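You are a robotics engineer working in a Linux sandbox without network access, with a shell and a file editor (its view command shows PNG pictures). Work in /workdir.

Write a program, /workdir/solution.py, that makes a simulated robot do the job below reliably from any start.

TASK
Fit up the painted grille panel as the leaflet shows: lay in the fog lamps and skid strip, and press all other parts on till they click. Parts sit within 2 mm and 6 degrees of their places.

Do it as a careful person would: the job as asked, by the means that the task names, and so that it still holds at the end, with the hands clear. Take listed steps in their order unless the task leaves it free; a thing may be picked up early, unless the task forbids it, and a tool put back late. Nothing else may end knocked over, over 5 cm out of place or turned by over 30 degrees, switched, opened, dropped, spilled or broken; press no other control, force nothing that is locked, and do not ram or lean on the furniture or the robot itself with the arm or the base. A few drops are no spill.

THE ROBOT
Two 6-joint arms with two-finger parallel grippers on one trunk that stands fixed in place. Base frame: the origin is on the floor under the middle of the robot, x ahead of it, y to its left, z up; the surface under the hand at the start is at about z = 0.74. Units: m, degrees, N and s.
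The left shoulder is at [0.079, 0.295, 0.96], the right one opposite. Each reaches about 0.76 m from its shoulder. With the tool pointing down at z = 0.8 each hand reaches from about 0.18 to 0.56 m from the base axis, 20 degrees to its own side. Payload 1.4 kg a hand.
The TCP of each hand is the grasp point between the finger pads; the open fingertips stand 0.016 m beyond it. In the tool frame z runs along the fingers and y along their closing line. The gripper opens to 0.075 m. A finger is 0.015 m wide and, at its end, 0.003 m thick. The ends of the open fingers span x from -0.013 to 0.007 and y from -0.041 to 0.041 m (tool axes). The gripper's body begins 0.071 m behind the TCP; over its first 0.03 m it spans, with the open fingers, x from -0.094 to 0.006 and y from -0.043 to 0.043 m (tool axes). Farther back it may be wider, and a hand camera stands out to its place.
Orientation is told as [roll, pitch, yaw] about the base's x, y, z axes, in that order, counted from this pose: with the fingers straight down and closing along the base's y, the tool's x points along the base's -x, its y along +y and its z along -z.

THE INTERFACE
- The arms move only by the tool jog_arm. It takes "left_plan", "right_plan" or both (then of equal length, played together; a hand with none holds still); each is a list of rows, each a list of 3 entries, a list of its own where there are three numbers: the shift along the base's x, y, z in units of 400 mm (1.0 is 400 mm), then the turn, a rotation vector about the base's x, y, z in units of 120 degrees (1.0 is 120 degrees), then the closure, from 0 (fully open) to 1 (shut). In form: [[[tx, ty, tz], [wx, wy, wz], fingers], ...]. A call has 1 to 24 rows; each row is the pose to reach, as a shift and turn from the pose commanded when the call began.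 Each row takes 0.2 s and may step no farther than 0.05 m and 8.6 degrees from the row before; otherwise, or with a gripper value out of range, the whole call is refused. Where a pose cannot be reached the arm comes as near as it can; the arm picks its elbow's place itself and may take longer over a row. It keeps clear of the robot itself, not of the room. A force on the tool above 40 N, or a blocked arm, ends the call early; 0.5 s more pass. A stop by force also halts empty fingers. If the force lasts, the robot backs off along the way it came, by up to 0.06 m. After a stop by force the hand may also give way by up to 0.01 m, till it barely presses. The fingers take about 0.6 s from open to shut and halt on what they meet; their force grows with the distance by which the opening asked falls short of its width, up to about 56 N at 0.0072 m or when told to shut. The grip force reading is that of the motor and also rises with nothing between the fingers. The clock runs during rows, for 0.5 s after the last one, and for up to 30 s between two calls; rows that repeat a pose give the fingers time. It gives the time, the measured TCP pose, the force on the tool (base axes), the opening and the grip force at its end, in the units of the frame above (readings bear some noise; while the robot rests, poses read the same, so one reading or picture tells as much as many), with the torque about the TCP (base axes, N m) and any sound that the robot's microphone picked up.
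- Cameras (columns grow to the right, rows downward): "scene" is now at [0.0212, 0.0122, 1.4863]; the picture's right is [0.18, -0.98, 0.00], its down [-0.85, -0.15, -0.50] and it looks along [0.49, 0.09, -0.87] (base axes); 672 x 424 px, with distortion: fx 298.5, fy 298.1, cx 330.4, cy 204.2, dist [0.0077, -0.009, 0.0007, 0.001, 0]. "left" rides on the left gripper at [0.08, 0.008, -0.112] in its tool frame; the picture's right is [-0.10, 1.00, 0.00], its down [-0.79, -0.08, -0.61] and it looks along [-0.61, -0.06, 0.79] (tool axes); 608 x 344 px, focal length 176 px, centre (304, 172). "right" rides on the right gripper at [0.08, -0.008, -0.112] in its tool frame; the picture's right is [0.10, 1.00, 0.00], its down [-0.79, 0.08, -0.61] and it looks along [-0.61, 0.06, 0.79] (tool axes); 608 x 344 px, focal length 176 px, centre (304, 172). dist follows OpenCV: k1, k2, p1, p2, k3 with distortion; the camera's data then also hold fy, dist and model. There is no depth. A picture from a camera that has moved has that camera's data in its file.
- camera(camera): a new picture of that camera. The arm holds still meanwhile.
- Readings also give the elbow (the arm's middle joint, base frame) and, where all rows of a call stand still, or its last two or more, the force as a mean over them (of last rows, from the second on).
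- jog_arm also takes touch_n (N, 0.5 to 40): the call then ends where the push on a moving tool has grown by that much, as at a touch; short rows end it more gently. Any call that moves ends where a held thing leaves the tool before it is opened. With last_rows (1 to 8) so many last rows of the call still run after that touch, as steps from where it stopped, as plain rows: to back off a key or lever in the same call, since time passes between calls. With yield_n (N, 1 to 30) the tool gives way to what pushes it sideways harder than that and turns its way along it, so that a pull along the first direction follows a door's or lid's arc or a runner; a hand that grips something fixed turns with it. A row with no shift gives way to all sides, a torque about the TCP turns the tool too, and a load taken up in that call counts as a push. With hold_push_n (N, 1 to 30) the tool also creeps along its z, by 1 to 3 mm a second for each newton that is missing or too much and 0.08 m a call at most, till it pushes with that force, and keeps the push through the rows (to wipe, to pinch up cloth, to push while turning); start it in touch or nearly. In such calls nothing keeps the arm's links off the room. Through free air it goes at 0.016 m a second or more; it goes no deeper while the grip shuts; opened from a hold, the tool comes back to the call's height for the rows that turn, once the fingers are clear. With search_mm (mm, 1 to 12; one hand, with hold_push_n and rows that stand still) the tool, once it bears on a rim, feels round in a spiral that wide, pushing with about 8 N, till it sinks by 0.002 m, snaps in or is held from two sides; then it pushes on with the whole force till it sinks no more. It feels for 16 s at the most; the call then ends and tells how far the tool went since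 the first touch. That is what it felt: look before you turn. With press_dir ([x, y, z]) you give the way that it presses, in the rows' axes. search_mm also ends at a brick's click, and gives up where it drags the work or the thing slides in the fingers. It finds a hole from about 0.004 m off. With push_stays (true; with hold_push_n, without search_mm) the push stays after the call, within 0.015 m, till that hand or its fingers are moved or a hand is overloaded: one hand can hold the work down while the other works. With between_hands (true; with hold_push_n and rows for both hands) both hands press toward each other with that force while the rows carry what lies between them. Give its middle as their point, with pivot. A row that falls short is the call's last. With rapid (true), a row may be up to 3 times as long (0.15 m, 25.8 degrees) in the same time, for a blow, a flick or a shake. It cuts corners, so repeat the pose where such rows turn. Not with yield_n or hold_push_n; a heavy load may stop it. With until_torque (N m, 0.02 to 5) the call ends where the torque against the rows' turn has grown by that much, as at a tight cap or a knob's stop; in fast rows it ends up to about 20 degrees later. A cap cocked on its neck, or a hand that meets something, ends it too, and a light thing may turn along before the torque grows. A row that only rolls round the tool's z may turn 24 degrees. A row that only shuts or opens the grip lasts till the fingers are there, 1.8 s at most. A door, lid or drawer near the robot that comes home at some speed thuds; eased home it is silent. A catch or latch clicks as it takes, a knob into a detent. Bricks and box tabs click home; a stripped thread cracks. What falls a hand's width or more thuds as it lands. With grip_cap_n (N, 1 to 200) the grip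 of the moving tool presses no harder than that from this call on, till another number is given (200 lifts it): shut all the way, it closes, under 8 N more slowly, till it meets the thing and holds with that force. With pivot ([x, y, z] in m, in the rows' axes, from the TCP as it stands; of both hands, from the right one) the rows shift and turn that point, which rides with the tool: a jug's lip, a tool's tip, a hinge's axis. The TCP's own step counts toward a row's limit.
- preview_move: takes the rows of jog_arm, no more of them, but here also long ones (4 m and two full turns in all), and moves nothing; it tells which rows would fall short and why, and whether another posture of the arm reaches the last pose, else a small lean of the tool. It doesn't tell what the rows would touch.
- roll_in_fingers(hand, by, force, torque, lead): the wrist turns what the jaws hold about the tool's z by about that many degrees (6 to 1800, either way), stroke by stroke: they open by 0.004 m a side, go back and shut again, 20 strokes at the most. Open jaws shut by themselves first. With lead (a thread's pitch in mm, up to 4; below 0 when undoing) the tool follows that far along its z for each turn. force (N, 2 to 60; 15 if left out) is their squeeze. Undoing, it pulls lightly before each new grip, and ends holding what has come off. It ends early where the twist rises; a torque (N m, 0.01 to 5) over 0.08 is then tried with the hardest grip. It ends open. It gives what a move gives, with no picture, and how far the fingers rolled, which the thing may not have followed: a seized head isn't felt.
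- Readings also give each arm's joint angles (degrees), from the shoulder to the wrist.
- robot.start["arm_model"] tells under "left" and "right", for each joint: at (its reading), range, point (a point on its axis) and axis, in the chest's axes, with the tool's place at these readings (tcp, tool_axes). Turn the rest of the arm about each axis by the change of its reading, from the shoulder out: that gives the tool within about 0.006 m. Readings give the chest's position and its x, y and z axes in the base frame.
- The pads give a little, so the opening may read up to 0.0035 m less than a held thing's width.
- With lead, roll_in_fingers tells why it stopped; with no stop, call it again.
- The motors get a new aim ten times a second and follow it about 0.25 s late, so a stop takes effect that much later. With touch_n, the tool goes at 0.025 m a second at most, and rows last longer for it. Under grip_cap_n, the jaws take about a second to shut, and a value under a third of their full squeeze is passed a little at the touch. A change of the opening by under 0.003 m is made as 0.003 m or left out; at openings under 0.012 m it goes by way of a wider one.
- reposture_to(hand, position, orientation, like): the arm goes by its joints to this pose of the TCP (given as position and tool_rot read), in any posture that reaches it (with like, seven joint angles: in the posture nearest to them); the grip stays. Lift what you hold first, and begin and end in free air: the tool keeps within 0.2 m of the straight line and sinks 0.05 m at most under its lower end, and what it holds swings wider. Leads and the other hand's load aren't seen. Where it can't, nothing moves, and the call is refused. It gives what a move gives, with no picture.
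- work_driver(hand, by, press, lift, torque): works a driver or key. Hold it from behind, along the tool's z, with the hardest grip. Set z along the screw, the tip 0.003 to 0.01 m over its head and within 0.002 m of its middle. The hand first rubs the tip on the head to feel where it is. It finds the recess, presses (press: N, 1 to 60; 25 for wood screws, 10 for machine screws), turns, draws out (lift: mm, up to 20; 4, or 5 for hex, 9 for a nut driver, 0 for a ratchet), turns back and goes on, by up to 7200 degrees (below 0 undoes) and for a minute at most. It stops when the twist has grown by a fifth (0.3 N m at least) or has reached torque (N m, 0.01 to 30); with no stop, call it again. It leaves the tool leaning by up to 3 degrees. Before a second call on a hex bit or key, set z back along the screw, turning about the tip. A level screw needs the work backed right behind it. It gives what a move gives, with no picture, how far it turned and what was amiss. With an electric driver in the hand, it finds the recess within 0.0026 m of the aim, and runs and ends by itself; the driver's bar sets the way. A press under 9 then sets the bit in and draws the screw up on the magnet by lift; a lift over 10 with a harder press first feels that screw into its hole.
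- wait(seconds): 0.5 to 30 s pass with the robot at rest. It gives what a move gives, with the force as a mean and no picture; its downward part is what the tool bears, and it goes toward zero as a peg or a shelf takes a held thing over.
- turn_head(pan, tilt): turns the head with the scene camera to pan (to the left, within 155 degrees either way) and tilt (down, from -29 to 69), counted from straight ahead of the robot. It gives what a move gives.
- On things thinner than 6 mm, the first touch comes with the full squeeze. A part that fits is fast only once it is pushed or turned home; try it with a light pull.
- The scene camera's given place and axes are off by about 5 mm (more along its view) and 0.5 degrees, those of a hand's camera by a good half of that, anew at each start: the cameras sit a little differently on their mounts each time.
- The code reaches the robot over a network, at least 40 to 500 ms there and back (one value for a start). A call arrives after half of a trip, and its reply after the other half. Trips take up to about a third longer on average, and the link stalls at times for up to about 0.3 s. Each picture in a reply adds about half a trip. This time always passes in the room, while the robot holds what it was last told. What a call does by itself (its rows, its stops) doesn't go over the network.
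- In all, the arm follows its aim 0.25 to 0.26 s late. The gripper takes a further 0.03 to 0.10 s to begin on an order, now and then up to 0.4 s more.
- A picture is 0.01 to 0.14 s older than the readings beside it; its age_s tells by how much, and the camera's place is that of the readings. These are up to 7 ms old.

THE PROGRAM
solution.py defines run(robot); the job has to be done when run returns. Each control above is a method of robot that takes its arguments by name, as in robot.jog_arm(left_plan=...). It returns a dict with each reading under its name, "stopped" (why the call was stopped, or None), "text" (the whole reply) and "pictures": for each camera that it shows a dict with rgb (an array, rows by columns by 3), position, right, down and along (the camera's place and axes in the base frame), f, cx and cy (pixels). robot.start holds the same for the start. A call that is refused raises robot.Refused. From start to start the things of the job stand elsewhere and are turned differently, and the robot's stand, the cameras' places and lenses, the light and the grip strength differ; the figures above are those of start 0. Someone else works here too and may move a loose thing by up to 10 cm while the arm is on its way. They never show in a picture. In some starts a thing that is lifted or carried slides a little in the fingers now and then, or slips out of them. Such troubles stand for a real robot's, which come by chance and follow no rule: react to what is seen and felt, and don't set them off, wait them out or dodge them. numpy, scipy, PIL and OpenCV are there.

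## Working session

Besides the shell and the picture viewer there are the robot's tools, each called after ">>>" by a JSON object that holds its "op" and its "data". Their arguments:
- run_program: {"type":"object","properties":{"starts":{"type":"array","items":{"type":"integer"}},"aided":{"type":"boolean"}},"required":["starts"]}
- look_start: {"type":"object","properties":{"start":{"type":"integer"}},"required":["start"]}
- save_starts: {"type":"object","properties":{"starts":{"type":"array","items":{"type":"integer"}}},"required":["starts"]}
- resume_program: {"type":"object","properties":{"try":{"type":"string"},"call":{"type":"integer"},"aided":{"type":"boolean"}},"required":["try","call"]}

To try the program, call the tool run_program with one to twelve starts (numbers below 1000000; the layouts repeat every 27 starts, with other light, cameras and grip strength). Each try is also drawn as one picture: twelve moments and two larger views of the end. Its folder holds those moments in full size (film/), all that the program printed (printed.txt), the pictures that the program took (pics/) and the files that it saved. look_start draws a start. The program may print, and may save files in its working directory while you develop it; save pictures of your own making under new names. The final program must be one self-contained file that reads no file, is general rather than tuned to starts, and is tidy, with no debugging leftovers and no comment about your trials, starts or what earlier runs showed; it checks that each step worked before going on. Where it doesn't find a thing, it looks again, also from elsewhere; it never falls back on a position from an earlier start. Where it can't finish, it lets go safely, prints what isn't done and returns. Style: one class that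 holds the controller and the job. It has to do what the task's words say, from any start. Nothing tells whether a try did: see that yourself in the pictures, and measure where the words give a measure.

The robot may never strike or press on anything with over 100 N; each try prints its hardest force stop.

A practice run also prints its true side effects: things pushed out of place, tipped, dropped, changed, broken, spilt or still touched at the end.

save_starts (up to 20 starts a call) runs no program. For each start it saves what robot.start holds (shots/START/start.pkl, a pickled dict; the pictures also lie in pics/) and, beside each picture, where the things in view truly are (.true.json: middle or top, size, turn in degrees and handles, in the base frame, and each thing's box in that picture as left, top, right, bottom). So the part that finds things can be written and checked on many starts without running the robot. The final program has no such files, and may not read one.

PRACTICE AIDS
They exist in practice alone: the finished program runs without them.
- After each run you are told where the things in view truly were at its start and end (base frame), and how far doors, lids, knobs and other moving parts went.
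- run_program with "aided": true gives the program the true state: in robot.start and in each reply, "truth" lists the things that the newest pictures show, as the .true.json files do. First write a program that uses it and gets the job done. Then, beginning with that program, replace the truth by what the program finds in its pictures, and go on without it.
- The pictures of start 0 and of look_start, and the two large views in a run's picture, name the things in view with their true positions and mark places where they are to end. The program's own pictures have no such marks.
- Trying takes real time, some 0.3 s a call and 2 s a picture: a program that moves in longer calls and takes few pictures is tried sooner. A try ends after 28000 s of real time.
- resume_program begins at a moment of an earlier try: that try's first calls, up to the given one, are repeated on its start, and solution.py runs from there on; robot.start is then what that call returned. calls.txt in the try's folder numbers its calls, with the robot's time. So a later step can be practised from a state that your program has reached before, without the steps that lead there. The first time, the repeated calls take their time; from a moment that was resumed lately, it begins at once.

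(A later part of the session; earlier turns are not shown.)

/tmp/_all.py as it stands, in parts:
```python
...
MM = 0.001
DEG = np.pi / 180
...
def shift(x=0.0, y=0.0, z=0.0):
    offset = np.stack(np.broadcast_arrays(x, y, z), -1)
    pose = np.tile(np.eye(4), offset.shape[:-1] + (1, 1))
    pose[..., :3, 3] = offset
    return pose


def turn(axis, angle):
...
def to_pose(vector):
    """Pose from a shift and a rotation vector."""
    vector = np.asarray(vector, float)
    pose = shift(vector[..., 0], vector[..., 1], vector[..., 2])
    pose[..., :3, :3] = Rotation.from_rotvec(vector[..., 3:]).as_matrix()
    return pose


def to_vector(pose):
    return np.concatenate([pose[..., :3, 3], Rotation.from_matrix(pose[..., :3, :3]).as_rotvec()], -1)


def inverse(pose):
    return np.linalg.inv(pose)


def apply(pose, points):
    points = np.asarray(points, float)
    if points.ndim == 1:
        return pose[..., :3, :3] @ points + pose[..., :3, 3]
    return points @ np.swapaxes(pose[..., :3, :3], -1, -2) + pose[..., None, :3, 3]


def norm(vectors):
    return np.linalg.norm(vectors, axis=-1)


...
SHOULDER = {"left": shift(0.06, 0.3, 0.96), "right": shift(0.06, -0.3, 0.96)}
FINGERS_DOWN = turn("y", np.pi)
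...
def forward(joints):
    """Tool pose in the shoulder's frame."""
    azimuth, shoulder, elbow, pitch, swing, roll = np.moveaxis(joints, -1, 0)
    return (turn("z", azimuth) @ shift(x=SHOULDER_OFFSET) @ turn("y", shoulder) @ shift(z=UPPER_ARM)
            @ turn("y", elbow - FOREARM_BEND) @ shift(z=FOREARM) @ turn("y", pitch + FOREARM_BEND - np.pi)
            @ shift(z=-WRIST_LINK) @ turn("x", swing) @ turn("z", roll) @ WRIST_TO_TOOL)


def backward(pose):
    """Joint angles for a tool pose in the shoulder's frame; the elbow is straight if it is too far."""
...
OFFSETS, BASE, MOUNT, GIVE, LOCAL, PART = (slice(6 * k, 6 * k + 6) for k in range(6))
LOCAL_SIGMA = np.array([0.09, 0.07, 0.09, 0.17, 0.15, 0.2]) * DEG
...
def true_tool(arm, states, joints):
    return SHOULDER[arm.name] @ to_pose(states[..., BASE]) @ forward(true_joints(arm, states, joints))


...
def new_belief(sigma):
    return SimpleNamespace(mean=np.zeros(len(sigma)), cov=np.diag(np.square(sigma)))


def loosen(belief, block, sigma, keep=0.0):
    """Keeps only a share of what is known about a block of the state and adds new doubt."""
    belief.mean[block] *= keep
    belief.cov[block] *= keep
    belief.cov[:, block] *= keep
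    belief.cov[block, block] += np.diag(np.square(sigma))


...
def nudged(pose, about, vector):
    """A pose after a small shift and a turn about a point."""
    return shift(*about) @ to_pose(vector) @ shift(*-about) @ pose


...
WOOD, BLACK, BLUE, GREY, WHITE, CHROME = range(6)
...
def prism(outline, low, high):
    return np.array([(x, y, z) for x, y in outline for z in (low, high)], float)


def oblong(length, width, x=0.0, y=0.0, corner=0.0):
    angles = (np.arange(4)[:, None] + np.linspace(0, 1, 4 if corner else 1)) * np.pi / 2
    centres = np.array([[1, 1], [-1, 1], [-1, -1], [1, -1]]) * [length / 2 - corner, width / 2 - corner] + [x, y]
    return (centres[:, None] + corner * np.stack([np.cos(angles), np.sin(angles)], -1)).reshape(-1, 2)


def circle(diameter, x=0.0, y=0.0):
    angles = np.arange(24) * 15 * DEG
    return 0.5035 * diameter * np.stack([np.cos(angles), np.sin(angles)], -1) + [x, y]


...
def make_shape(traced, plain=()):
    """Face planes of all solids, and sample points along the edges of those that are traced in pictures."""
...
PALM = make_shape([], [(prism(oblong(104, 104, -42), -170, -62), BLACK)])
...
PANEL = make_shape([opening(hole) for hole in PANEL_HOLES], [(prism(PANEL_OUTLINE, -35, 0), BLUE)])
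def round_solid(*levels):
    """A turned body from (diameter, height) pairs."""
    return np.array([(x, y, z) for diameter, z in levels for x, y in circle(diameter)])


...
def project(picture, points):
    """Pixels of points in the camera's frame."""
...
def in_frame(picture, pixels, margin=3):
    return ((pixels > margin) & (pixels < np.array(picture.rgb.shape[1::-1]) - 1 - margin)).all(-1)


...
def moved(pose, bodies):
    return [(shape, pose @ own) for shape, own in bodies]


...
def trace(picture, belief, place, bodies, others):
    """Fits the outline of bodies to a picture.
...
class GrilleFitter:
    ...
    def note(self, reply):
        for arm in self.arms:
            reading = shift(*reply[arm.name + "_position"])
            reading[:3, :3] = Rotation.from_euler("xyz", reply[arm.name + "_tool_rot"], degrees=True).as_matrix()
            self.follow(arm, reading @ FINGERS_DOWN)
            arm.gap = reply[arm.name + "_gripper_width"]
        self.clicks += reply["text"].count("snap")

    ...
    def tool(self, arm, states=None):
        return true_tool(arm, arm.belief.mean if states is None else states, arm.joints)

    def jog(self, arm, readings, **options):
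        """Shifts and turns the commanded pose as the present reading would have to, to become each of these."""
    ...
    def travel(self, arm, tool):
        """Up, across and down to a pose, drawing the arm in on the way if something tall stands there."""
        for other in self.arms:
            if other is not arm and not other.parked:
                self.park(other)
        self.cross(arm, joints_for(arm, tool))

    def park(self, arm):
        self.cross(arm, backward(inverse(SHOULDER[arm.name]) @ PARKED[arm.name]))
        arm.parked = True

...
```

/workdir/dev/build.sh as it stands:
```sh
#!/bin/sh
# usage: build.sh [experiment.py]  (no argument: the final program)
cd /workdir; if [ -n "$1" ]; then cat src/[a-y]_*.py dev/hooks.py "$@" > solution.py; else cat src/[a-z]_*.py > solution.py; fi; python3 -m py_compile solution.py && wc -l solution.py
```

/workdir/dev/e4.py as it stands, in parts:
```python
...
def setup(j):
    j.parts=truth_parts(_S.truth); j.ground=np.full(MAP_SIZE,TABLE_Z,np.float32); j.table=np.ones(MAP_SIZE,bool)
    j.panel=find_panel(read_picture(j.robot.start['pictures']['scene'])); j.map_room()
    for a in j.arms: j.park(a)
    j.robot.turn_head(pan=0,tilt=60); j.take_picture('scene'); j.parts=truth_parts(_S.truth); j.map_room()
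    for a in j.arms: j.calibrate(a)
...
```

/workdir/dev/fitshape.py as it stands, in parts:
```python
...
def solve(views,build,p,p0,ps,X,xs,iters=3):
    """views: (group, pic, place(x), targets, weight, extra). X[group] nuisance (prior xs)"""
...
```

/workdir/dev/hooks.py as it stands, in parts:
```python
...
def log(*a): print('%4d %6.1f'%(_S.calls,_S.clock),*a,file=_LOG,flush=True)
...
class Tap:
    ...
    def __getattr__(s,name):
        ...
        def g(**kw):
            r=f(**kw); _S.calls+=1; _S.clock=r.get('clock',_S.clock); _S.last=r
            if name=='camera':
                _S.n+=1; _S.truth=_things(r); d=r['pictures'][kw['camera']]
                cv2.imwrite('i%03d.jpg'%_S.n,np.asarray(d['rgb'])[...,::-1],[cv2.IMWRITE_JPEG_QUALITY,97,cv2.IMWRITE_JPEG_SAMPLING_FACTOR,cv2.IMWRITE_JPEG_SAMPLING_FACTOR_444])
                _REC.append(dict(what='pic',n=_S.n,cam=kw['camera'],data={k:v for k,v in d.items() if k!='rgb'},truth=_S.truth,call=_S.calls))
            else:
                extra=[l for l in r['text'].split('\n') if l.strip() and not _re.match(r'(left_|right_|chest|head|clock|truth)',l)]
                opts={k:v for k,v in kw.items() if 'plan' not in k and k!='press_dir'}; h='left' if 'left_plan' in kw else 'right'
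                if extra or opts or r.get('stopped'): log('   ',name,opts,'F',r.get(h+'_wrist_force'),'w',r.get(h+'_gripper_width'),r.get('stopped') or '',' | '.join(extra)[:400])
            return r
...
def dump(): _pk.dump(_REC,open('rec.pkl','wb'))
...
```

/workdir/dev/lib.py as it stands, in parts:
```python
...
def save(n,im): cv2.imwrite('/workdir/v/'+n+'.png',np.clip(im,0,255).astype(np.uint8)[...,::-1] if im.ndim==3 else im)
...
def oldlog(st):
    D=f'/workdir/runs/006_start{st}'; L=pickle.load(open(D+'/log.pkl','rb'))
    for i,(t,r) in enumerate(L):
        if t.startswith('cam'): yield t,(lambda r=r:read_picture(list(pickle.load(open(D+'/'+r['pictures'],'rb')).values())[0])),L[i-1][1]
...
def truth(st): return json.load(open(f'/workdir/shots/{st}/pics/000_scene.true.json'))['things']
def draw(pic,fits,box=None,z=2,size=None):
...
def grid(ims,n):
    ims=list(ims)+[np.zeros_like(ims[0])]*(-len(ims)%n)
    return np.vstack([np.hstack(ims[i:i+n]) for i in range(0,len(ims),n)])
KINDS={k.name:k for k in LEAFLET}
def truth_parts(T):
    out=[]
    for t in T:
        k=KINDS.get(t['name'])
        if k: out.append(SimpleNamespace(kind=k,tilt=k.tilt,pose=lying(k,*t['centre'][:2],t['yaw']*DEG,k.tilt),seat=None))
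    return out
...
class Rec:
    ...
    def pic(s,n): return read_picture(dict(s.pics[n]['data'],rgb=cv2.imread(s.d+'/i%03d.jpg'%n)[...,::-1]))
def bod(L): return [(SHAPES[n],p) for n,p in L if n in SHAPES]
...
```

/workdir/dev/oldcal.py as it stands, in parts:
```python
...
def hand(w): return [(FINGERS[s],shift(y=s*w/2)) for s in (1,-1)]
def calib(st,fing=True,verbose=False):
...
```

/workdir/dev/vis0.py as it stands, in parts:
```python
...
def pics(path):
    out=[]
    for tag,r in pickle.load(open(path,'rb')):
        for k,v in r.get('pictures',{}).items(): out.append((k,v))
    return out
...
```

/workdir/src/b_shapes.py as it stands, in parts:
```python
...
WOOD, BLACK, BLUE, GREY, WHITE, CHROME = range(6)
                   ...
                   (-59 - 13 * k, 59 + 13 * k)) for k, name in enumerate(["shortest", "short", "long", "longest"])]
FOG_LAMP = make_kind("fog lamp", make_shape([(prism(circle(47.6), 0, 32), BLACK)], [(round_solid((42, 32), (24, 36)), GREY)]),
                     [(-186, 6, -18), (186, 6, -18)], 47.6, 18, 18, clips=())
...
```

View /workdir/v/a.png

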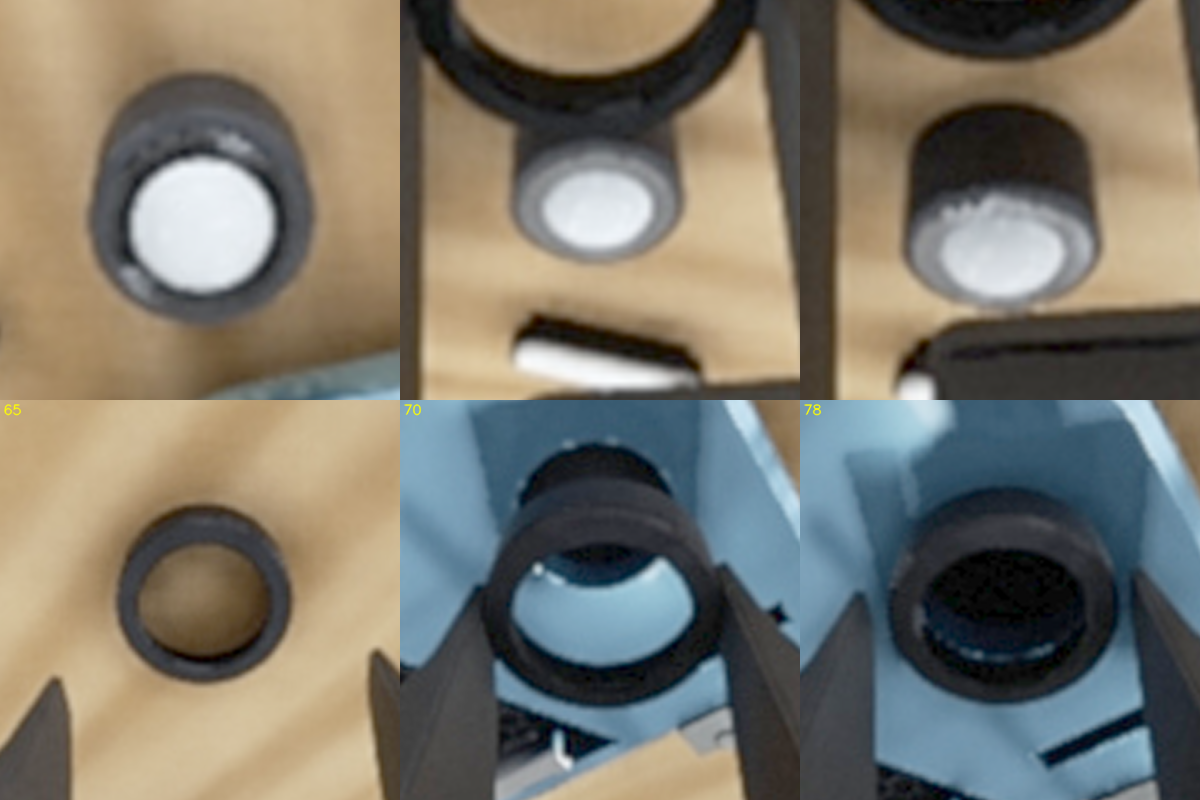

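```bash
cd /workdir/dev && cat > /tmp/t.py <<'EOF'
import sys; sys.path.insert(0,'/workdir/dev')
from oldcal import *
V=[]
for st in (0,1,7):
    panel,arms=calib(st,True,3)
    parts=truth_parts(truth(st))
    for t,p,rd in oldlog(st):
        if ' part ' not in t: continue
        h=t.split()[1]; arm=arms[h]; pic=p(); q=backward(inverse(SHOULDER[h])@pic.pose@inverse(arm.mount))
        if q[2]<45*DEG: continue
        M=arm.mount@to_pose(arm.belief.mean[MOUNT]); oth=moved(inverse(M),hand(rd[h+'_gripper_width'])+[(PALM,shift())])
        cam=lambda s:true_tool(arm,s,q)@arm.mount@to_pose(s[...,MOUNT])
        f=trace(pic,arm.belief,lambda s:inverse(cam(s)),[(PANEL,panel)],oth)
        C=cam(f.mean if f.share>.6 and f.length>30 else arm.belief.mean); pic.rgb=pic.rgb.astype(np.uint8)
        V.append(dict(st=st,pic=pic,C=C,others=[(n,o[1]) for n,o in zip(('f1','f-1','palm'),oth)]+[('panel',inverse(C)@panel)],parts=[(p.kind.name,p.pose) for p in parts]))
print(len(V)); 
for i in range(0,len(V),30): pickle.dump(V[i:i+30],open(f'/workdir/dev/PV{i//30}.pkl','wb'))
EOF
python3 /tmp/t.py | grep -v 'innov\|share' | cut -c1-200 | awk '/tip z/{printf "%s:%.1f ",$3,$6;next}{print}'
```

```text
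touch:775.6 push:775.3 push:775.3    mount [ 0.62 -0.98 -1.   -0.14 -0.08 -0.12] give [0.14 0.03 0.05 0.38 0.17 0.1 ] base [13.49 -2.61 -0.2   0.04 -0.44 -0.18] off [-0.37 -0.2  -0.03  1.88  0.15 -1.3 ]
touch:775.6 push:775.6 push:775.6    mount [-0.11 -5.01 -0.09 -0.07  0.18  0.02] give [0.1  0.03 0.04 0.42 0.16 0.07] base [ 0.31 -1.72  3.4  -0.22 -0.15 -0.11] off [-0.2  -0.55  0.38 -1.02 -0.16  2.09]
touch:774.8 push:774.7 push:774.5    mount [-0.12 -1.02  1.78  0.05  0.38  0.23] give [0.15 0.04 0.03 0.82 0.14 0.09] base [19.85  9.65 -8.6   0.08 -0.57 -0.19] off [-0.45  0.75 -2.84  6.2  -0.04 -2.88]
touch:775.2 push:775.2 push:775.1    mount [-0.27  0.15  1.36 -0.23 -0.1  -0.14] give [0.11 0.05 0.05 0.47 0.18 0.07] base [-7.85  7.75  1.63 -0.11 -1.36 -0.28] off [-0.54  0.63 -0.08 -1.87  0.65  1.65]
touch:775.4 push:775.4 push:775.3    mount [-1.84 -2.67  1.17 -0.04  0.04 -0.12] give [0.15 0.05 0.04 0.49 0.19 0.12] base [16.83  4.65 -4.47  0.24 -0.83 -0.11] off [-0.19  0.26 -1.05  4.33  0.09  1.49]
touch:775.3 push:775.3 push:775.2    mount [ 0.85  2.16 -2.51 -0.11  0.18  0.28] give [0.12 0.03 0.05 0.3  0.15 0.07] base [-19.06   9.47   1.65  -0.24  -0.79  -0.3 ] off [-0.55  0.18 -0.55 -3.99  0.62  5.73]
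69
```

```bash
cd /workdir/dev && cat > fitparts.py <<'EOF'
from fitshape import *
V=sum([pickle.load(open(f,'rb')) for f in sorted(glob.glob('/workdir/dev/PV*.pkl'))],[])
def ringS(p):
    P=round_solid((p[0],0),(p[0],p[1]),(p[2],p[1]),(p[2],p[3]),(p[4],0)).reshape(5,-1,3); return [(P[:,[k-1,k]].reshape(-1,3),BLACK) for k in range(24)]
M={'fog lamp':(lambda p:[(round_solid((p[0],0),(p[1],p[2])),BLACK)],[44,44,32],[4,4,4]),
'running lamp':(lambda p:[(prism(oblong(p[0],p[1]),0,p[2]),BLACK),(prism(oblong(p[3],p[4],corner=p[5]),p[2],p[6]),BLACK)],[61,9,8,72,16,4,18],[3,2,1,1,1,2,1]),
'parking sensor':(lambda p:[(prism(circle(p[0]),0,p[1]),BLACK),(round_solid((p[2],p[1]),(p[2],p[3]),(p[4],21)),BLUE)],[16,12,22,19,19],[3,2,1,1,1]),
'towing eye cover':(lambda p:[(prism(circle(p[0]),0,p[1]),BLACK),(round_solid((p[2],p[1]),(p[2],p[3]),(p[4],17)),BLUE)],[21,8,31,15,28],[3,2,1,1,1]),
'radar cover':(lambda p:[(prism(oblong(p[0],p[1]),0,p[2]),BLACK),(prism(oblong(p[3],p[4],corner=p[5]),p[2],p[6]),BLACK)],[35,15,8,46,24,3,17],[3,2,1,1,1,1,1]),
'front camera':(lambda p:[(prism(oblong(p[0],p[1]),0,p[2]),BLACK),(prism(oblong(p[3],p[4],corner=p[5]),p[2],p[6]),CHROME)],[19,15,13,26,22,2,24],[3,2,2,1,1,.5,2]),
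'push rivet':(lambda p:[(prism(circle(p[0]),0,p[1]),BLACK),(prism(circle(p[2]),p[1],p[3]),BLACK)],[6.5,18,16,28],[2,3,1,1]),
}
ims=[]
for name in sys.argv[1:]:
    bs,p0,ps=M[name]; p0=np.array(p0,float); ps=np.array(ps,float); p=p0.copy(); kind=KINDS[name]
    xs=np.array([12*MM,12*MM,1*MM,.2*DEG,.2*DEG,3*DEG if kind.length or kind.tilt else 1e-3]); X={}
    for it in range(3):
        shape=make_shape(bs(p)); views=[]; fs=[]
        for i,v in enumerate(V):
            for j,(n,pose) in enumerate(v['parts']):
                if n!=name: continue
                c=apply(pose,shape.centre); cc=apply(inverse(v['C']),c)
                if norm(cc)>.24 or not in_frame(v['pic'],project(v['pic'],cc),25): continue
                pic=SimpleNamespace(**vars(v['pic'])); pic.rgb=pic.rgb.astype(np.float32)
                place=lambda s,v=v,pose=pose,c=c:inverse(v['C'])@nudged(pose,c,s)
                f=trace(pic,new_belief(xs),place,[(shape,shift())],bod(v['others']))
                if f.share>.3 and f.length>8: X[i,j]=f.mean; views.append(((i,j),v['pic'],place,f.dbg[1],f.dbg[2],0)); fs.append((v['pic'],f,project(pic,apply(place(f.mean),shape.centre)),norm(cc)))
        p,sd,r=solve(views,lambda p,e:[s for s,_ in bs(p)],p,p0,ps,X,xs)
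    print(name,len(views),'res %.2f share %.2f'%(r,np.mean([f[1].share for f in fs])),p,sd)
    fs.sort(key=lambda f:f[3])
    for k in np.linspace(0,len(fs)-1,6).astype(int):
        pic,f,c,d=fs[k]; hh=int(shape.radius*176/d*1.3); c=c.astype(int); ims.append(draw(pic,[f],(c[0]-hh,c[1]-hh,c[0]+hh,c[1]+hh),size=220))
save('a',grid(ims,6))
EOF
rm -f ../v/*.png; time python3 fitparts.py 'fog lamp' 'running lamp' 'parking sensor' 'towing eye cover' 'radar cover' 'front camera'
```

```text
fog lamp 17 res 0.20 share 0.86 [48.68 48.56 27.02] [0.12 0.09 0.09]
running lamp 18 res 1.10 share 0.49 [58.85  7.72  7.88 71.48 15.32 -1.15 16.73] [1.19 0.71 0.54 0.37 0.14 0.57 0.45]
parking sensor 21 res 0.33 share 0.87 [16.58 10.73 21.36 19.2  17.47] [0.1  0.2  0.07 0.11 0.28]
towing eye cover 10 res 0.36 share 0.79 [21.44 11.91 30.91 13.28 26.45] [0.3  0.29 0.13 0.26 0.31]
radar cover 4 res 0.26 share 0.93 [36.59 15.37 10.14 45.83 23.31  3.16 15.31] [1.43 1.69 0.65 0.29 0.18 0.26 0.57]
front camera 8 res 0.38 share 0.88 [20.14 15.44 10.96 25.58 21.39  1.99 21.15] [0.22 0.23 0.12 0.25 0.33 0.36 0.11]
real	0m17.400s
user	0m16.973s
sys	0m1.063s
```

View /workdir/v/a.png

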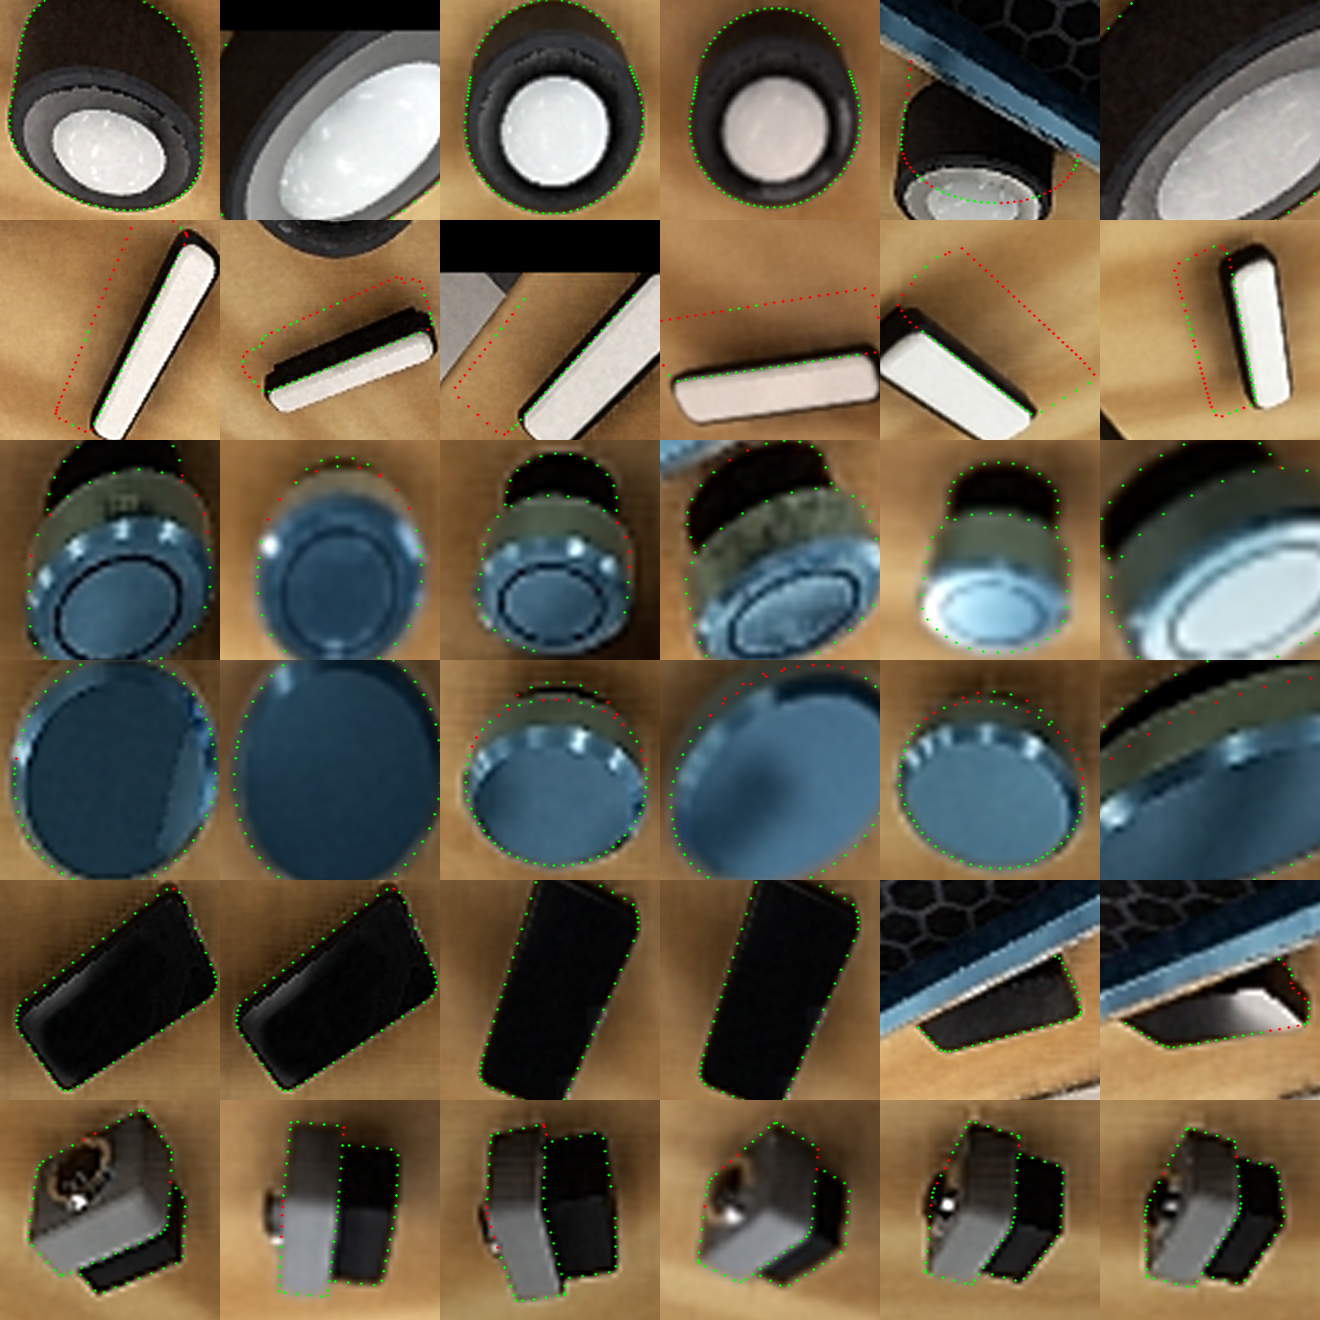

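```bash
cd /workdir && python3 - <<'EOF'
import re
s=open('dev/hooks.py').read()
s=s.replace("if l.strip() and not _re.match","if l.strip() and 'joints allow' not in l and not _re.match")
open('dev/hooks.py','w').write(s)
s=open('src/b_shapes.py').read()
s=s.replace("[(prism(circle(47.6), 0, 32), BLACK)], [(round_solid((42, 32), (24, 36)), GREY)]","[(prism(circle(48), 0, 27), BLACK)], [(round_solid((42, 27), (24, 36)), GREY)]")
open('src/b_shapes.py','w').write(s)
EOF
cat > dev/e5.py <<'EOF'
D=[]
def body(j):
    cmd={a.name:a.reading.copy() for a in j.arms}; raw=j.robot.jog_arm
    def rec(tag,a,r,n=0):
        h=a.name; D.append(dict(tag=tag,h=h,cmd=cmd[h].copy(),pos=r[h+'_position'],rot=r[h+'_tool_rot'],q=r[h+'_joint angles'],F=r[h+'_wrist_force'],M=r[h+'_torque'],n=n,clock=r['clock']))
    tag=['move']
    def jog_arm(**kw):
        r=raw(**kw)
        for a in j.arms:
            if a.name+'_plan' in kw:
                row=kw[a.name+'_plan'][-1]; c=cmd[a.name]; c[:3,3]+=np.multiply(row[0],.4); c[:3,:3]=Rotation.from_rotvec(np.multiply(row[1],120*DEG)).as_matrix()@c[:3,:3]
                rec(tag[0],a,r,len(kw[a.name+'_plan']))
        return r
    j.robot.jog_arm=jog_arm
    for a in j.arms: rec('start',a,j.robot.start)
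    setup(j); rng=np.random.default_rng(1)
    def to(a,poses): j.jog(a,[shift(*(p-cmd[a.name])[:3,3])@nudged(a.reading,a.reading[:3,3],np.r_[0,0,0,to_vector(p@inverse(cmd[a.name]))[3:]]) for p in poses])
    def look(a,wide=0):
        if wide: loosen(a.belief,LOCAL,LOCAL_SIGMA*wide,1)
        j.look(a); D[-1].update(reading=a.reading.copy(),true=j.tool(a),state=a.belief.mean.copy())
    for a,u,v,yaw,pitch in ((j.arms[0],-.15,-.05,0,0),(j.arms[0],.02,.04,-90,-20),(j.arms[1],.15,-.05,40,-10)):
        tag[0]='move'; a.opening=0; j.travel(a,shift(*apply(j.panel,[u,v,.04]))@turn('z',yaw*DEG)@turn('y',pitch*DEG)@FINGERS_DOWN); look(a)
        q0=backward(inverse(SHOULDER[a.name])@cmd[a.name]); d=np.zeros(6); sg=rng.choice([-1,1],6); tag[0]='walk%d'%yaw
        for k in range(36):
            sg=np.where(abs(d)>.7,-np.sign(d),np.where(rng.random(6)<.08,-sg,sg)); d=d+sg*rng.choice([.05,.1,.2,.4,.6],6)
            to(a,[SHOULDER[a.name]@forward(q0+d*DEG)]*(1 if k<24 else 3)); look(a)
            if k%12==11: r=j.robot.wait(seconds=3); j.note(r); rec('wait',a,r); look(a)
        if v<0:
            tag[0]='press'; c=cmd[a.name].copy()
            for z in (3,6,9,12,15,20,25,30,38,30,20,12,6,0):
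                to(a,[shift(z=-z*MM)@c]*3); look(a,3)
    _pk.dump(D,open('D.pkl','wb')); log(_S.last['text']); log(j.robot.wait(seconds=1)['text'])
    for a in j.arms: j.park(a)
EOF
dev/build.sh dev/e5.py
```

```text
929 solution.py
```

>>> {"op": "run_program", "data": {"starts": [8,13,5], "aided": true}}

```text
start 8: the program crashed; ended at 0 s after 0 calls; force stops 0; side effects: none; picture: runs/010_start8/film.png
truly, at the start (base frame, m): fog lamp middle [0.621, 0.369, 0.758], turned -78.0 degrees; fog lamp middle [0.254, 0.357, 0.758], turned -122.0 degrees; skid strip middle [0.456, -0.488, 0.746], turned 7.0 degrees; longest chrome slat middle [0.229, 0.141, 0.747], turned -91.0 degrees; long chrome slat middle [0.332, -0.073, 0.747], turned 95.0 degrees; short chrome slat middle [0.23, -0.089, 0.747], turned -89.0 degrees; shortest chrome slat middle [0.42, 0.351, 0.747], turned 32.0 degrees; lamp ring middle [0.542, 0.554, 0.749], turned 129.0 degrees; lamp ring middle [0.432, 0.492, 0.749], turned -26.0 degrees; running lamp middle [0.548, 0.348, 0.749], turned 85.0 degrees; running lamp middle [0.327, 0.14, 0.749], turned -67.0 degrees; parking sensor middle [0.592, -0.201, 0.75], turned 95.0 degrees; parking sensor middle [0.675, -0.314, 0.75], turned -44.0 degrees; radar cover middle [0.448, -0.41, 0.748], turned -106.0 degrees; front camera middle [0.274, -0.101, 0.751], turned 131.0 degrees; towing eye cover middle [0.249, -0.38, 0.748], turned -111.0 degrees
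truly, at the end (base frame, m): fog lamp middle [0.621, 0.369, 0.758], turned -78.0 degrees; fog lamp middle [0.254, 0.357, 0.758], turned -122.0 degrees; skid strip middle [0.456, -0.488, 0.746], turned 7.0 degrees; longest chrome slat middle [0.229, 0.141, 0.747], turned -91.0 degrees; long chrome slat middle [0.332, -0.073, 0.747], turned 95.0 degrees; short chrome slat middle [0.23, -0.089, 0.747], turned -89.0 degrees; shortest chrome slat middle [0.42, 0.351, 0.747], turned 32.0 degrees; lamp ring middle [0.542, 0.554, 0.749], turned 129.0 degrees; lamp ring middle [0.432, 0.492, 0.749], turned -26.0 degrees; running lamp middle [0.548, 0.348, 0.749], turned 85.0 degrees; running lamp middle [0.327, 0.14, 0.749], turned -67.0 degrees; parking sensor middle [0.592, -0.201, 0.75], turned 95.0 degrees; parking sensor middle [0.675, -0.314, 0.75], turned -44.0 degrees; radar cover middle [0.448, -0.41, 0.748], turned -106.0 degrees; front camera middle [0.274, -0.101, 0.751], turned 131.0 degrees; towing eye cover middle [0.249, -0.38, 0.748], turned -111.0 degrees
Traceback (most recent call last):
KeyError: 'run'

start 13: the program crashed; ended at 0 s after 0 calls; force stops 0; side effects: none; picture: runs/010_start13/film.png
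truly, at the start (base frame, m): fog lamp middle [0.481, 0.292, 0.758], turned -177.0 degrees; fog lamp middle [0.67, 0.464, 0.758], turned 7.0 degrees; skid strip middle [0.421, -0.425, 0.746], turned 178.0 degrees; longest chrome slat middle [0.266, 0.289, 0.747], turned 93.0 degrees; long chrome slat middle [0.313, -0.129, 0.747], turned -98.0 degrees; short chrome slat middle [0.269, 0.044, 0.747], turned -100.0 degrees; shortest chrome slat middle [0.343, 0.092, 0.747], turned -70.0 degrees; lamp ring middle [0.643, 0.21, 0.749], turned 6.0 degrees; lamp ring middle [0.479, 0.469, 0.749], turned -46.0 degrees; running lamp middle [0.387, 0.268, 0.749], turned 16.0 degrees; running lamp middle [0.578, 0.315, 0.749], turned 79.0 degrees; parking sensor middle [0.365, -0.238, 0.75], turned -92.0 degrees; parking sensor middle [0.554, -0.512, 0.75], turned 80.0 degrees; radar cover middle [0.61, -0.277, 0.748], turned -154.0 degrees; front camera middle [0.494, -0.291, 0.751], turned -12.0 degrees; towing eye cover middle [0.625, -0.407, 0.748], turned -89.0 degrees
truly, at the end (base frame, m): fog lamp middle [0.481, 0.292, 0.758], turned -177.0 degrees; fog lamp middle [0.67, 0.464, 0.758], turned 7.0 degrees; skid strip middle [0.421, -0.425, 0.746], turned 178.0 degrees; longest chrome slat middle [0.266, 0.289, 0.747], turned 93.0 degrees; long chrome slat middle [0.313, -0.129, 0.747], turned -98.0 degrees; short chrome slat middle [0.269, 0.044, 0.747], turned -100.0 degrees; shortest chrome slat middle [0.343, 0.092, 0.747], turned -70.0 degrees; lamp ring middle [0.643, 0.21, 0.749], turned 6.0 degrees; lamp ring middle [0.479, 0.469, 0.749], turned -46.0 degrees; running lamp middle [0.387, 0.268, 0.749], turned 16.0 degrees; running lamp middle [0.578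, 0.315, 0.749], turned 79.0 degrees; parking sensor middle [0.365, -0.238, 0.75], turned -92.0 degrees; parking sensor middle [0.554, -0.512, 0.75], turned 80.0 degrees; radar cover middle [0.61, -0.277, 0.748], turned -154.0 degrees; front camera middle [0.494, -0.291, 0.751], turned -12.0 degrees; towing eye cover middle [0.625, -0.407, 0.748], turned -89.0 degrees
Traceback (most recent call last):
KeyError: 'run'

start 5: the program crashed; ended at 0 s after 0 calls; force stops 0; side effects: none; picture: runs/010_start5/film.png
truly, at the start (base frame, m): fog lamp middle [0.457, 0.374, 0.758], turned -24.0 degrees; fog lamp middle [0.695, 0.439, 0.758], turned -128.0 degrees; skid strip middle [0.493, -0.456, 0.746], turned 1.0 degrees; longest chrome slat middle [0.344, 0.117, 0.747], turned -84.0 degrees; long chrome slat middle [0.301, -0.002, 0.747], turned -88.0 degrees; short chrome slat middle [0.414, -0.089, 0.747], turned 79.0 degrees; shortest chrome slat middle [0.411, 0.121, 0.747], turned -79.0 degrees; lamp ring middle [0.442, 0.259, 0.749], turned 27.0 degrees; lamp ring middle [0.631, 0.249, 0.749], turned -113.0 degrees; running lamp middle [0.382, 0.435, 0.749], turned 115.0 degrees; running lamp middle [0.364, 0.322, 0.749], turned -80.0 degrees; parking sensor middle [0.334, -0.22, 0.75], turned 55.0 degrees; parking sensor middle [0.605, -0.406, 0.75], turned 126.0 degrees; radar cover middle [0.398, -0.255, 0.748], turned 125.0 degrees; front camera middle [0.531, -0.276, 0.751], turned -59.0 degrees; towing eye cover middle [0.737, -0.281, 0.748], turned 17.0 degrees
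truly, at the end (base frame, m): fog lamp middle [0.457, 0.374, 0.758], turned -24.0 degrees; fog lamp middle [0.695, 0.439, 0.758], turned -128.0 degrees; skid strip middle [0.493, -0.456, 0.746], turned 1.0 degrees; longest chrome slat middle [0.344, 0.117, 0.747], turned -84.0 degrees; long chrome slat middle [0.301, -0.002, 0.747], turned -88.0 degrees; short chrome slat middle [0.414, -0.089, 0.747], turned 79.0 degrees; shortest chrome slat middle [0.411, 0.121, 0.747], turned -79.0 degrees; lamp ring middle [0.442, 0.259, 0.749], turned 27.0 degrees; lamp ring middle [0.631, 0.249, 0.749], turned -113.0 degrees; running lamp middle [0.382, 0.435, 0.749], turned 115.0 degrees; running lamp middle [0.364, 0.322, 0.749], turned -80.0 degrees; parking sensor middle [0.334, -0.22, 0.75], turned 55.0 degrees; parking sensor middle [0.605, -0.406, 0.75], turned 126.0 degrees; radar cover middle [0.398, -0.255, 0.748], turned 125.0 degrees; front camera middle [0.531, -0.276, 0.751], turned -59.0 degrees; towing eye cover middle [0.737, -0.281, 0.748], turned 17.0 degrees
Traceback (most recent call last):
KeyError: 'run'
```

```bash
cd /workdir && sed -n '/^def run/,/^def err/p' dev/e4.py >> dev/hooks.py && tail -12 dev/hooks.py | cut -c1-80 && dev/build.sh dev/e5.py
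```

```text
def run(robot):
    j=GrilleFitter(Tap(robot))
    try: body(j)
    except Exception: log(_tb.format_exc()); print(_tb.format_exc()[-600:])
    dump()
def setup(j):
    j.parts=truth_parts(_S.truth); j.ground=np.full(MAP_SIZE,TABLE_Z,np.float32)
    j.panel=find_panel(read_picture(j.robot.start['pictures']['scene'])); j.map_
    for a in j.arms: j.park(a)
    j.robot.turn_head(pan=0,tilt=60); j.take_picture('scene'); j.parts=truth_par
    for a in j.arms: j.calibrate(a)
def err(j,arm,seat): return to_vector(inverse(seat)@j.part_pose(arm))/U
941 solution.py
```

>>> {"op": "run_program", "data": {"starts": [8,13], "aided": true}}

```text
start 8: the program ran to its end; ended at 429 s after 340 calls; force stops 0; side effects: none; picture: runs/011_start8/film.png
truly, at the start (base frame, m): fog lamp middle [0.621, 0.369, 0.758], turned -78.0 degrees; fog lamp middle [0.254, 0.357, 0.758], turned -122.0 degrees; skid strip middle [0.456, -0.488, 0.746], turned 7.0 degrees; longest chrome slat middle [0.229, 0.141, 0.747], turned -91.0 degrees; long chrome slat middle [0.332, -0.073, 0.747], turned 95.0 degrees; short chrome slat middle [0.23, -0.089, 0.747], turned -89.0 degrees; shortest chrome slat middle [0.42, 0.351, 0.747], turned 32.0 degrees; lamp ring middle [0.542, 0.554, 0.749], turned 129.0 degrees; lamp ring middle [0.432, 0.492, 0.749], turned -26.0 degrees; running lamp middle [0.548, 0.348, 0.749], turned 85.0 degrees; running lamp middle [0.327, 0.14, 0.749], turned -67.0 degrees; parking sensor middle [0.592, -0.201, 0.75], turned 95.0 degrees; parking sensor middle [0.675, -0.314, 0.75], turned -44.0 degrees; radar cover middle [0.448, -0.41, 0.748], turned -106.0 degrees; front camera middle [0.274, -0.101, 0.751], turned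 131.0 degrees; towing eye cover middle [0.249, -0.38, 0.748], turned -111.0 degrees
truly, at the end (base frame, m): fog lamp middle [0.621, 0.369, 0.758], turned -78.0 degrees; fog lamp middle [0.254, 0.357, 0.758], turned -122.0 degrees; skid strip middle [0.456, -0.488, 0.746], turned 7.0 degrees; longest chrome slat middle [0.229, 0.141, 0.747], turned -91.0 degrees; long chrome slat middle [0.332, -0.073, 0.747], turned 95.0 degrees; short chrome slat middle [0.23, -0.089, 0.747], turned -89.0 degrees; shortest chrome slat middle [0.42, 0.351, 0.747], turned 32.0 degrees; lamp ring middle [0.542, 0.554, 0.749], turned 129.0 degrees; lamp ring middle [0.432, 0.492, 0.749], turned -26.0 degrees; running lamp middle [0.548, 0.348, 0.749], turned 85.0 degrees; running lamp middle [0.327, 0.14, 0.749], turned -67.0 degrees; parking sensor middle [0.592, -0.201, 0.75], turned 95.0 degrees; parking sensor middle [0.675, -0.314, 0.75], turned -44.0 degrees; radar cover middle [0.448, -0.41, 0.748], turned -106.0 degrees; front camera middle [0.274, -0.101, 0.751], turned 131.0 degrees; towing eye cover middle [0.249, -0.38, 0.748], turned -111.0 degrees

start 13: the program ran to its end; ended at 369 s after 340 calls; force stops 0; side effects: none; picture: runs/011_start13/film.png
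truly, at the start (base frame, m): fog lamp middle [0.481, 0.292, 0.758], turned -177.0 degrees; fog lamp middle [0.67, 0.464, 0.758], turned 7.0 degrees; skid strip middle [0.421, -0.425, 0.746], turned 178.0 degrees; longest chrome slat middle [0.266, 0.289, 0.747], turned 93.0 degrees; long chrome slat middle [0.313, -0.129, 0.747], turned -98.0 degrees; short chrome slat middle [0.269, 0.044, 0.747], turned -100.0 degrees; shortest chrome slat middle [0.343, 0.092, 0.747], turned -70.0 degrees; lamp ring middle [0.643, 0.21, 0.749], turned 6.0 degrees; lamp ring middle [0.479, 0.469, 0.749], turned -46.0 degrees; running lamp middle [0.387, 0.268, 0.749], turned 16.0 degrees; running lamp middle [0.578, 0.315, 0.749], turned 79.0 degrees; parking sensor middle [0.365, -0.238, 0.75], turned -92.0 degrees; parking sensor middle [0.554, -0.512, 0.75], turned 80.0 degrees; radar cover middle [0.61, -0.277, 0.748], turned -154.0 degrees; front camera middle [0.494, -0.291, 0.751], turned -12.0 degrees; towing eye cover middle [0.625, -0.407, 0.748], turned -89.0 degrees
truly, at the end (base frame, m): fog lamp middle [0.481, 0.292, 0.758], turned -177.0 degrees; fog lamp middle [0.67, 0.464, 0.758], turned 7.0 degrees; skid strip middle [0.421, -0.425, 0.746], turned 178.0 degrees; longest chrome slat middle [0.266, 0.289, 0.747], turned 93.0 degrees; long chrome slat middle [0.313, -0.129, 0.747], turned -98.0 degrees; short chrome slat middle [0.269, 0.044, 0.747], turned -100.0 degrees; shortest chrome slat middle [0.343, 0.092, 0.747], turned -70.0 degrees; lamp ring middle [0.643, 0.21, 0.749], turned 6.0 degrees; lamp ring middle [0.479, 0.469, 0.749], turned -46.0 degrees; running lamp middle [0.387, 0.268, 0.749], turned 16.0 degrees; running lamp middle [0.578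, 0.315, 0.749], turned 79.0 degrees; parking sensor middle [0.365, -0.238, 0.75], turned -92.0 degrees; parking sensor middle [0.554, -0.512, 0.75], turned 80.0 degrees; radar cover middle [0.61, -0.277, 0.748], turned -154.0 degrees; front camera middle [0.494, -0.291, 0.751], turned -12.0 degrees; towing eye cover middle [0.625, -0.407, 0.748], turned -89.0 degrees
```

```bash
cd /workdir && cat >> dev/lib.py <<'EOF'
def plot(series,w=300,h=200,t='',lim=None):
    im=np.full((h,w,3),255,np.uint8); A=np.vstack([np.column_stack(s) for s in series]); lo,hi=(A.min(0),A.max(0)) if lim is None else np.array(lim,float)
    for s,c in zip(series,[(200,0,0),(0,0,220),(0,150,0),(200,120,0),(0,0,0),(150,0,150)]*9):
        P=((np.column_stack(s)-lo)/(hi-lo+1e-9)*[w-20,-(h-36)]+[10,h-16]).astype(np.int32); cv2.polylines(im,[P],False,c,1,cv2.LINE_AA)
        for p in P: cv2.circle(im,tuple(int(v) for v in p),2,c,-1)
    cv2.putText(im,'%s y %.2f..%.2f'%(t,lo[1],hi[1]),(3,12),0,.4,(0,0,0),1,cv2.LINE_AA); cv2.putText(im,'x %.2f..%.2f'%(lo[0],hi[0]),(3,h-3),0,.4,(0,0,0),1,cv2.LINE_AA); im[:,-1]=0; im[-1]=0; return im
EOF
cat > /tmp/t.py <<'EOF'
import sys; sys.path.insert(0,'/workdir/dev')
from lib import *
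ims=[]
for st in (8,13):
    D=pickle.load(open(f'/workdir/runs/011_start{st}/D.pkl','rb'))
    for tag in ('walk0','walk-90','walk40'):
        L=[d for d in D if d['tag']==tag]; S=inverse(SHOULDER[L[0]['h']])
        c=np.array([backward(S@d['cmd']) for d in L])/DEG; q=np.array([backward(S@d['reading']) for d in L])/DEG
        ims+=[plot([(c[:,k]-c[:,k].mean(),q[:,k]-c[:,k].mean())],240,190,'%d j%d'%(st,k)) for k in range(6)]
    for i,d in enumerate(D):
        if d['tag']=='wait': print((backward(inverse(SHOULDER[d['h']])@d['reading'])-backward(inverse(SHOULDER[d['h']])@D[i-1]['reading']))/DEG,end=' ')
save('a',grid(ims,6))
print(); np.set_printoptions(precision=8); print(Rec('011_start8').pics[30]['data'])
EOF
rm -f v/*.png; python3 /tmp/t.py; tail -22 runs/011_start8/log.txt | cut -c1-200
```

```text
[-0.03 -0.02 -0.01  0.05 -0.    0.02] [-0.08  0.02  0.03 -0.07 -0.    0.01] [0. 0. 0. 0. 0. 0.] [ 0.    0.   -0.01  0.01 -0.   -0.  ] [0. 0. 0. 0. 0. 0.] [0. 0. 0. 0. 0. 0.] [0. 0. 0. 0. 0. 0.] [ 0. -0.  0. -0.  0.  0.] [0. 0. 0. 0. 0. 0.] [ 0.    0.03 -0.02  0.02  0.    0.  ] [-0. -0.  0. -0.  0.  0.] [0. 0. 0. 0. 0. 0.] [-0.    0.   -0.01  0.    0.   -0.  ] [-0.    0.17 -0.25  0.08 -0.01 -0.  ] [0. 0. 0. 0. 0. 0.] [ 0. -0.  0. -0. -0.  0.] [ 0. -0.  0. -0. -0.  0.] [0. 0. 0. 0. 0. 0.] 
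{'position': array([0.3261, 0.2077, 0.9279]), 'right': array([ 0.1168,  0.9928, -0.026 ]), 'down': array([ 0.8138, -0.0806,  0.5755]), 'along': array([ 0.5693, -0.0884, -0.8173]), 'f': 176.3, 'cx': 304.0, 'cy': 172.0, 'age_s': 0.048}
 337  418.6 clock: 418.6
left_position: [0.1242, 0.5631, 0.9986]
left_tool_rot: [-0.1, 0.3, 69.6]
left_wrist_force: [0.3, 0.8, 1.5]
left_mean force: [0.58, 0.99, 0.53]
left_torque: [0.02, -0.03, 0.0]
left_gripper_width: 0.0
left_grasp_force: 40.8
left_joint angles: [-75.4, 9.6, 0.0, 89.9, 80.7, 89.9, -5.8]
left_elbow: [0.0761, 0.3619, 1.2199]
right_position: [0.4139, -0.0935, 0.8126]
right_tool_rot: [-0.1, -14.4, 41.8]
right_wrist_force: [0.1, -0.4, -0.7]
right_mean force: [-0.05, -0.08, -0.61]
right_torque: [0.02, -0.03, 0.02]
right_gripper_width: 0.0
right_grasp_force: 36.0
right_joint angles: [30.3, 34.9, 0.0, 97.4, 33.6, 87.3, -11.1]
right_elbow: [0.207, -0.2139, 1.1771]
chest position: [-0.0, -0.0001, 0.9599]
chest axes: [[1.0, 0.0, 0.0], [0.0, 1.0, 0.0], [0.0, 0.0, 1.0]]
head pan, tilt: [-0.1, 60.0]
```

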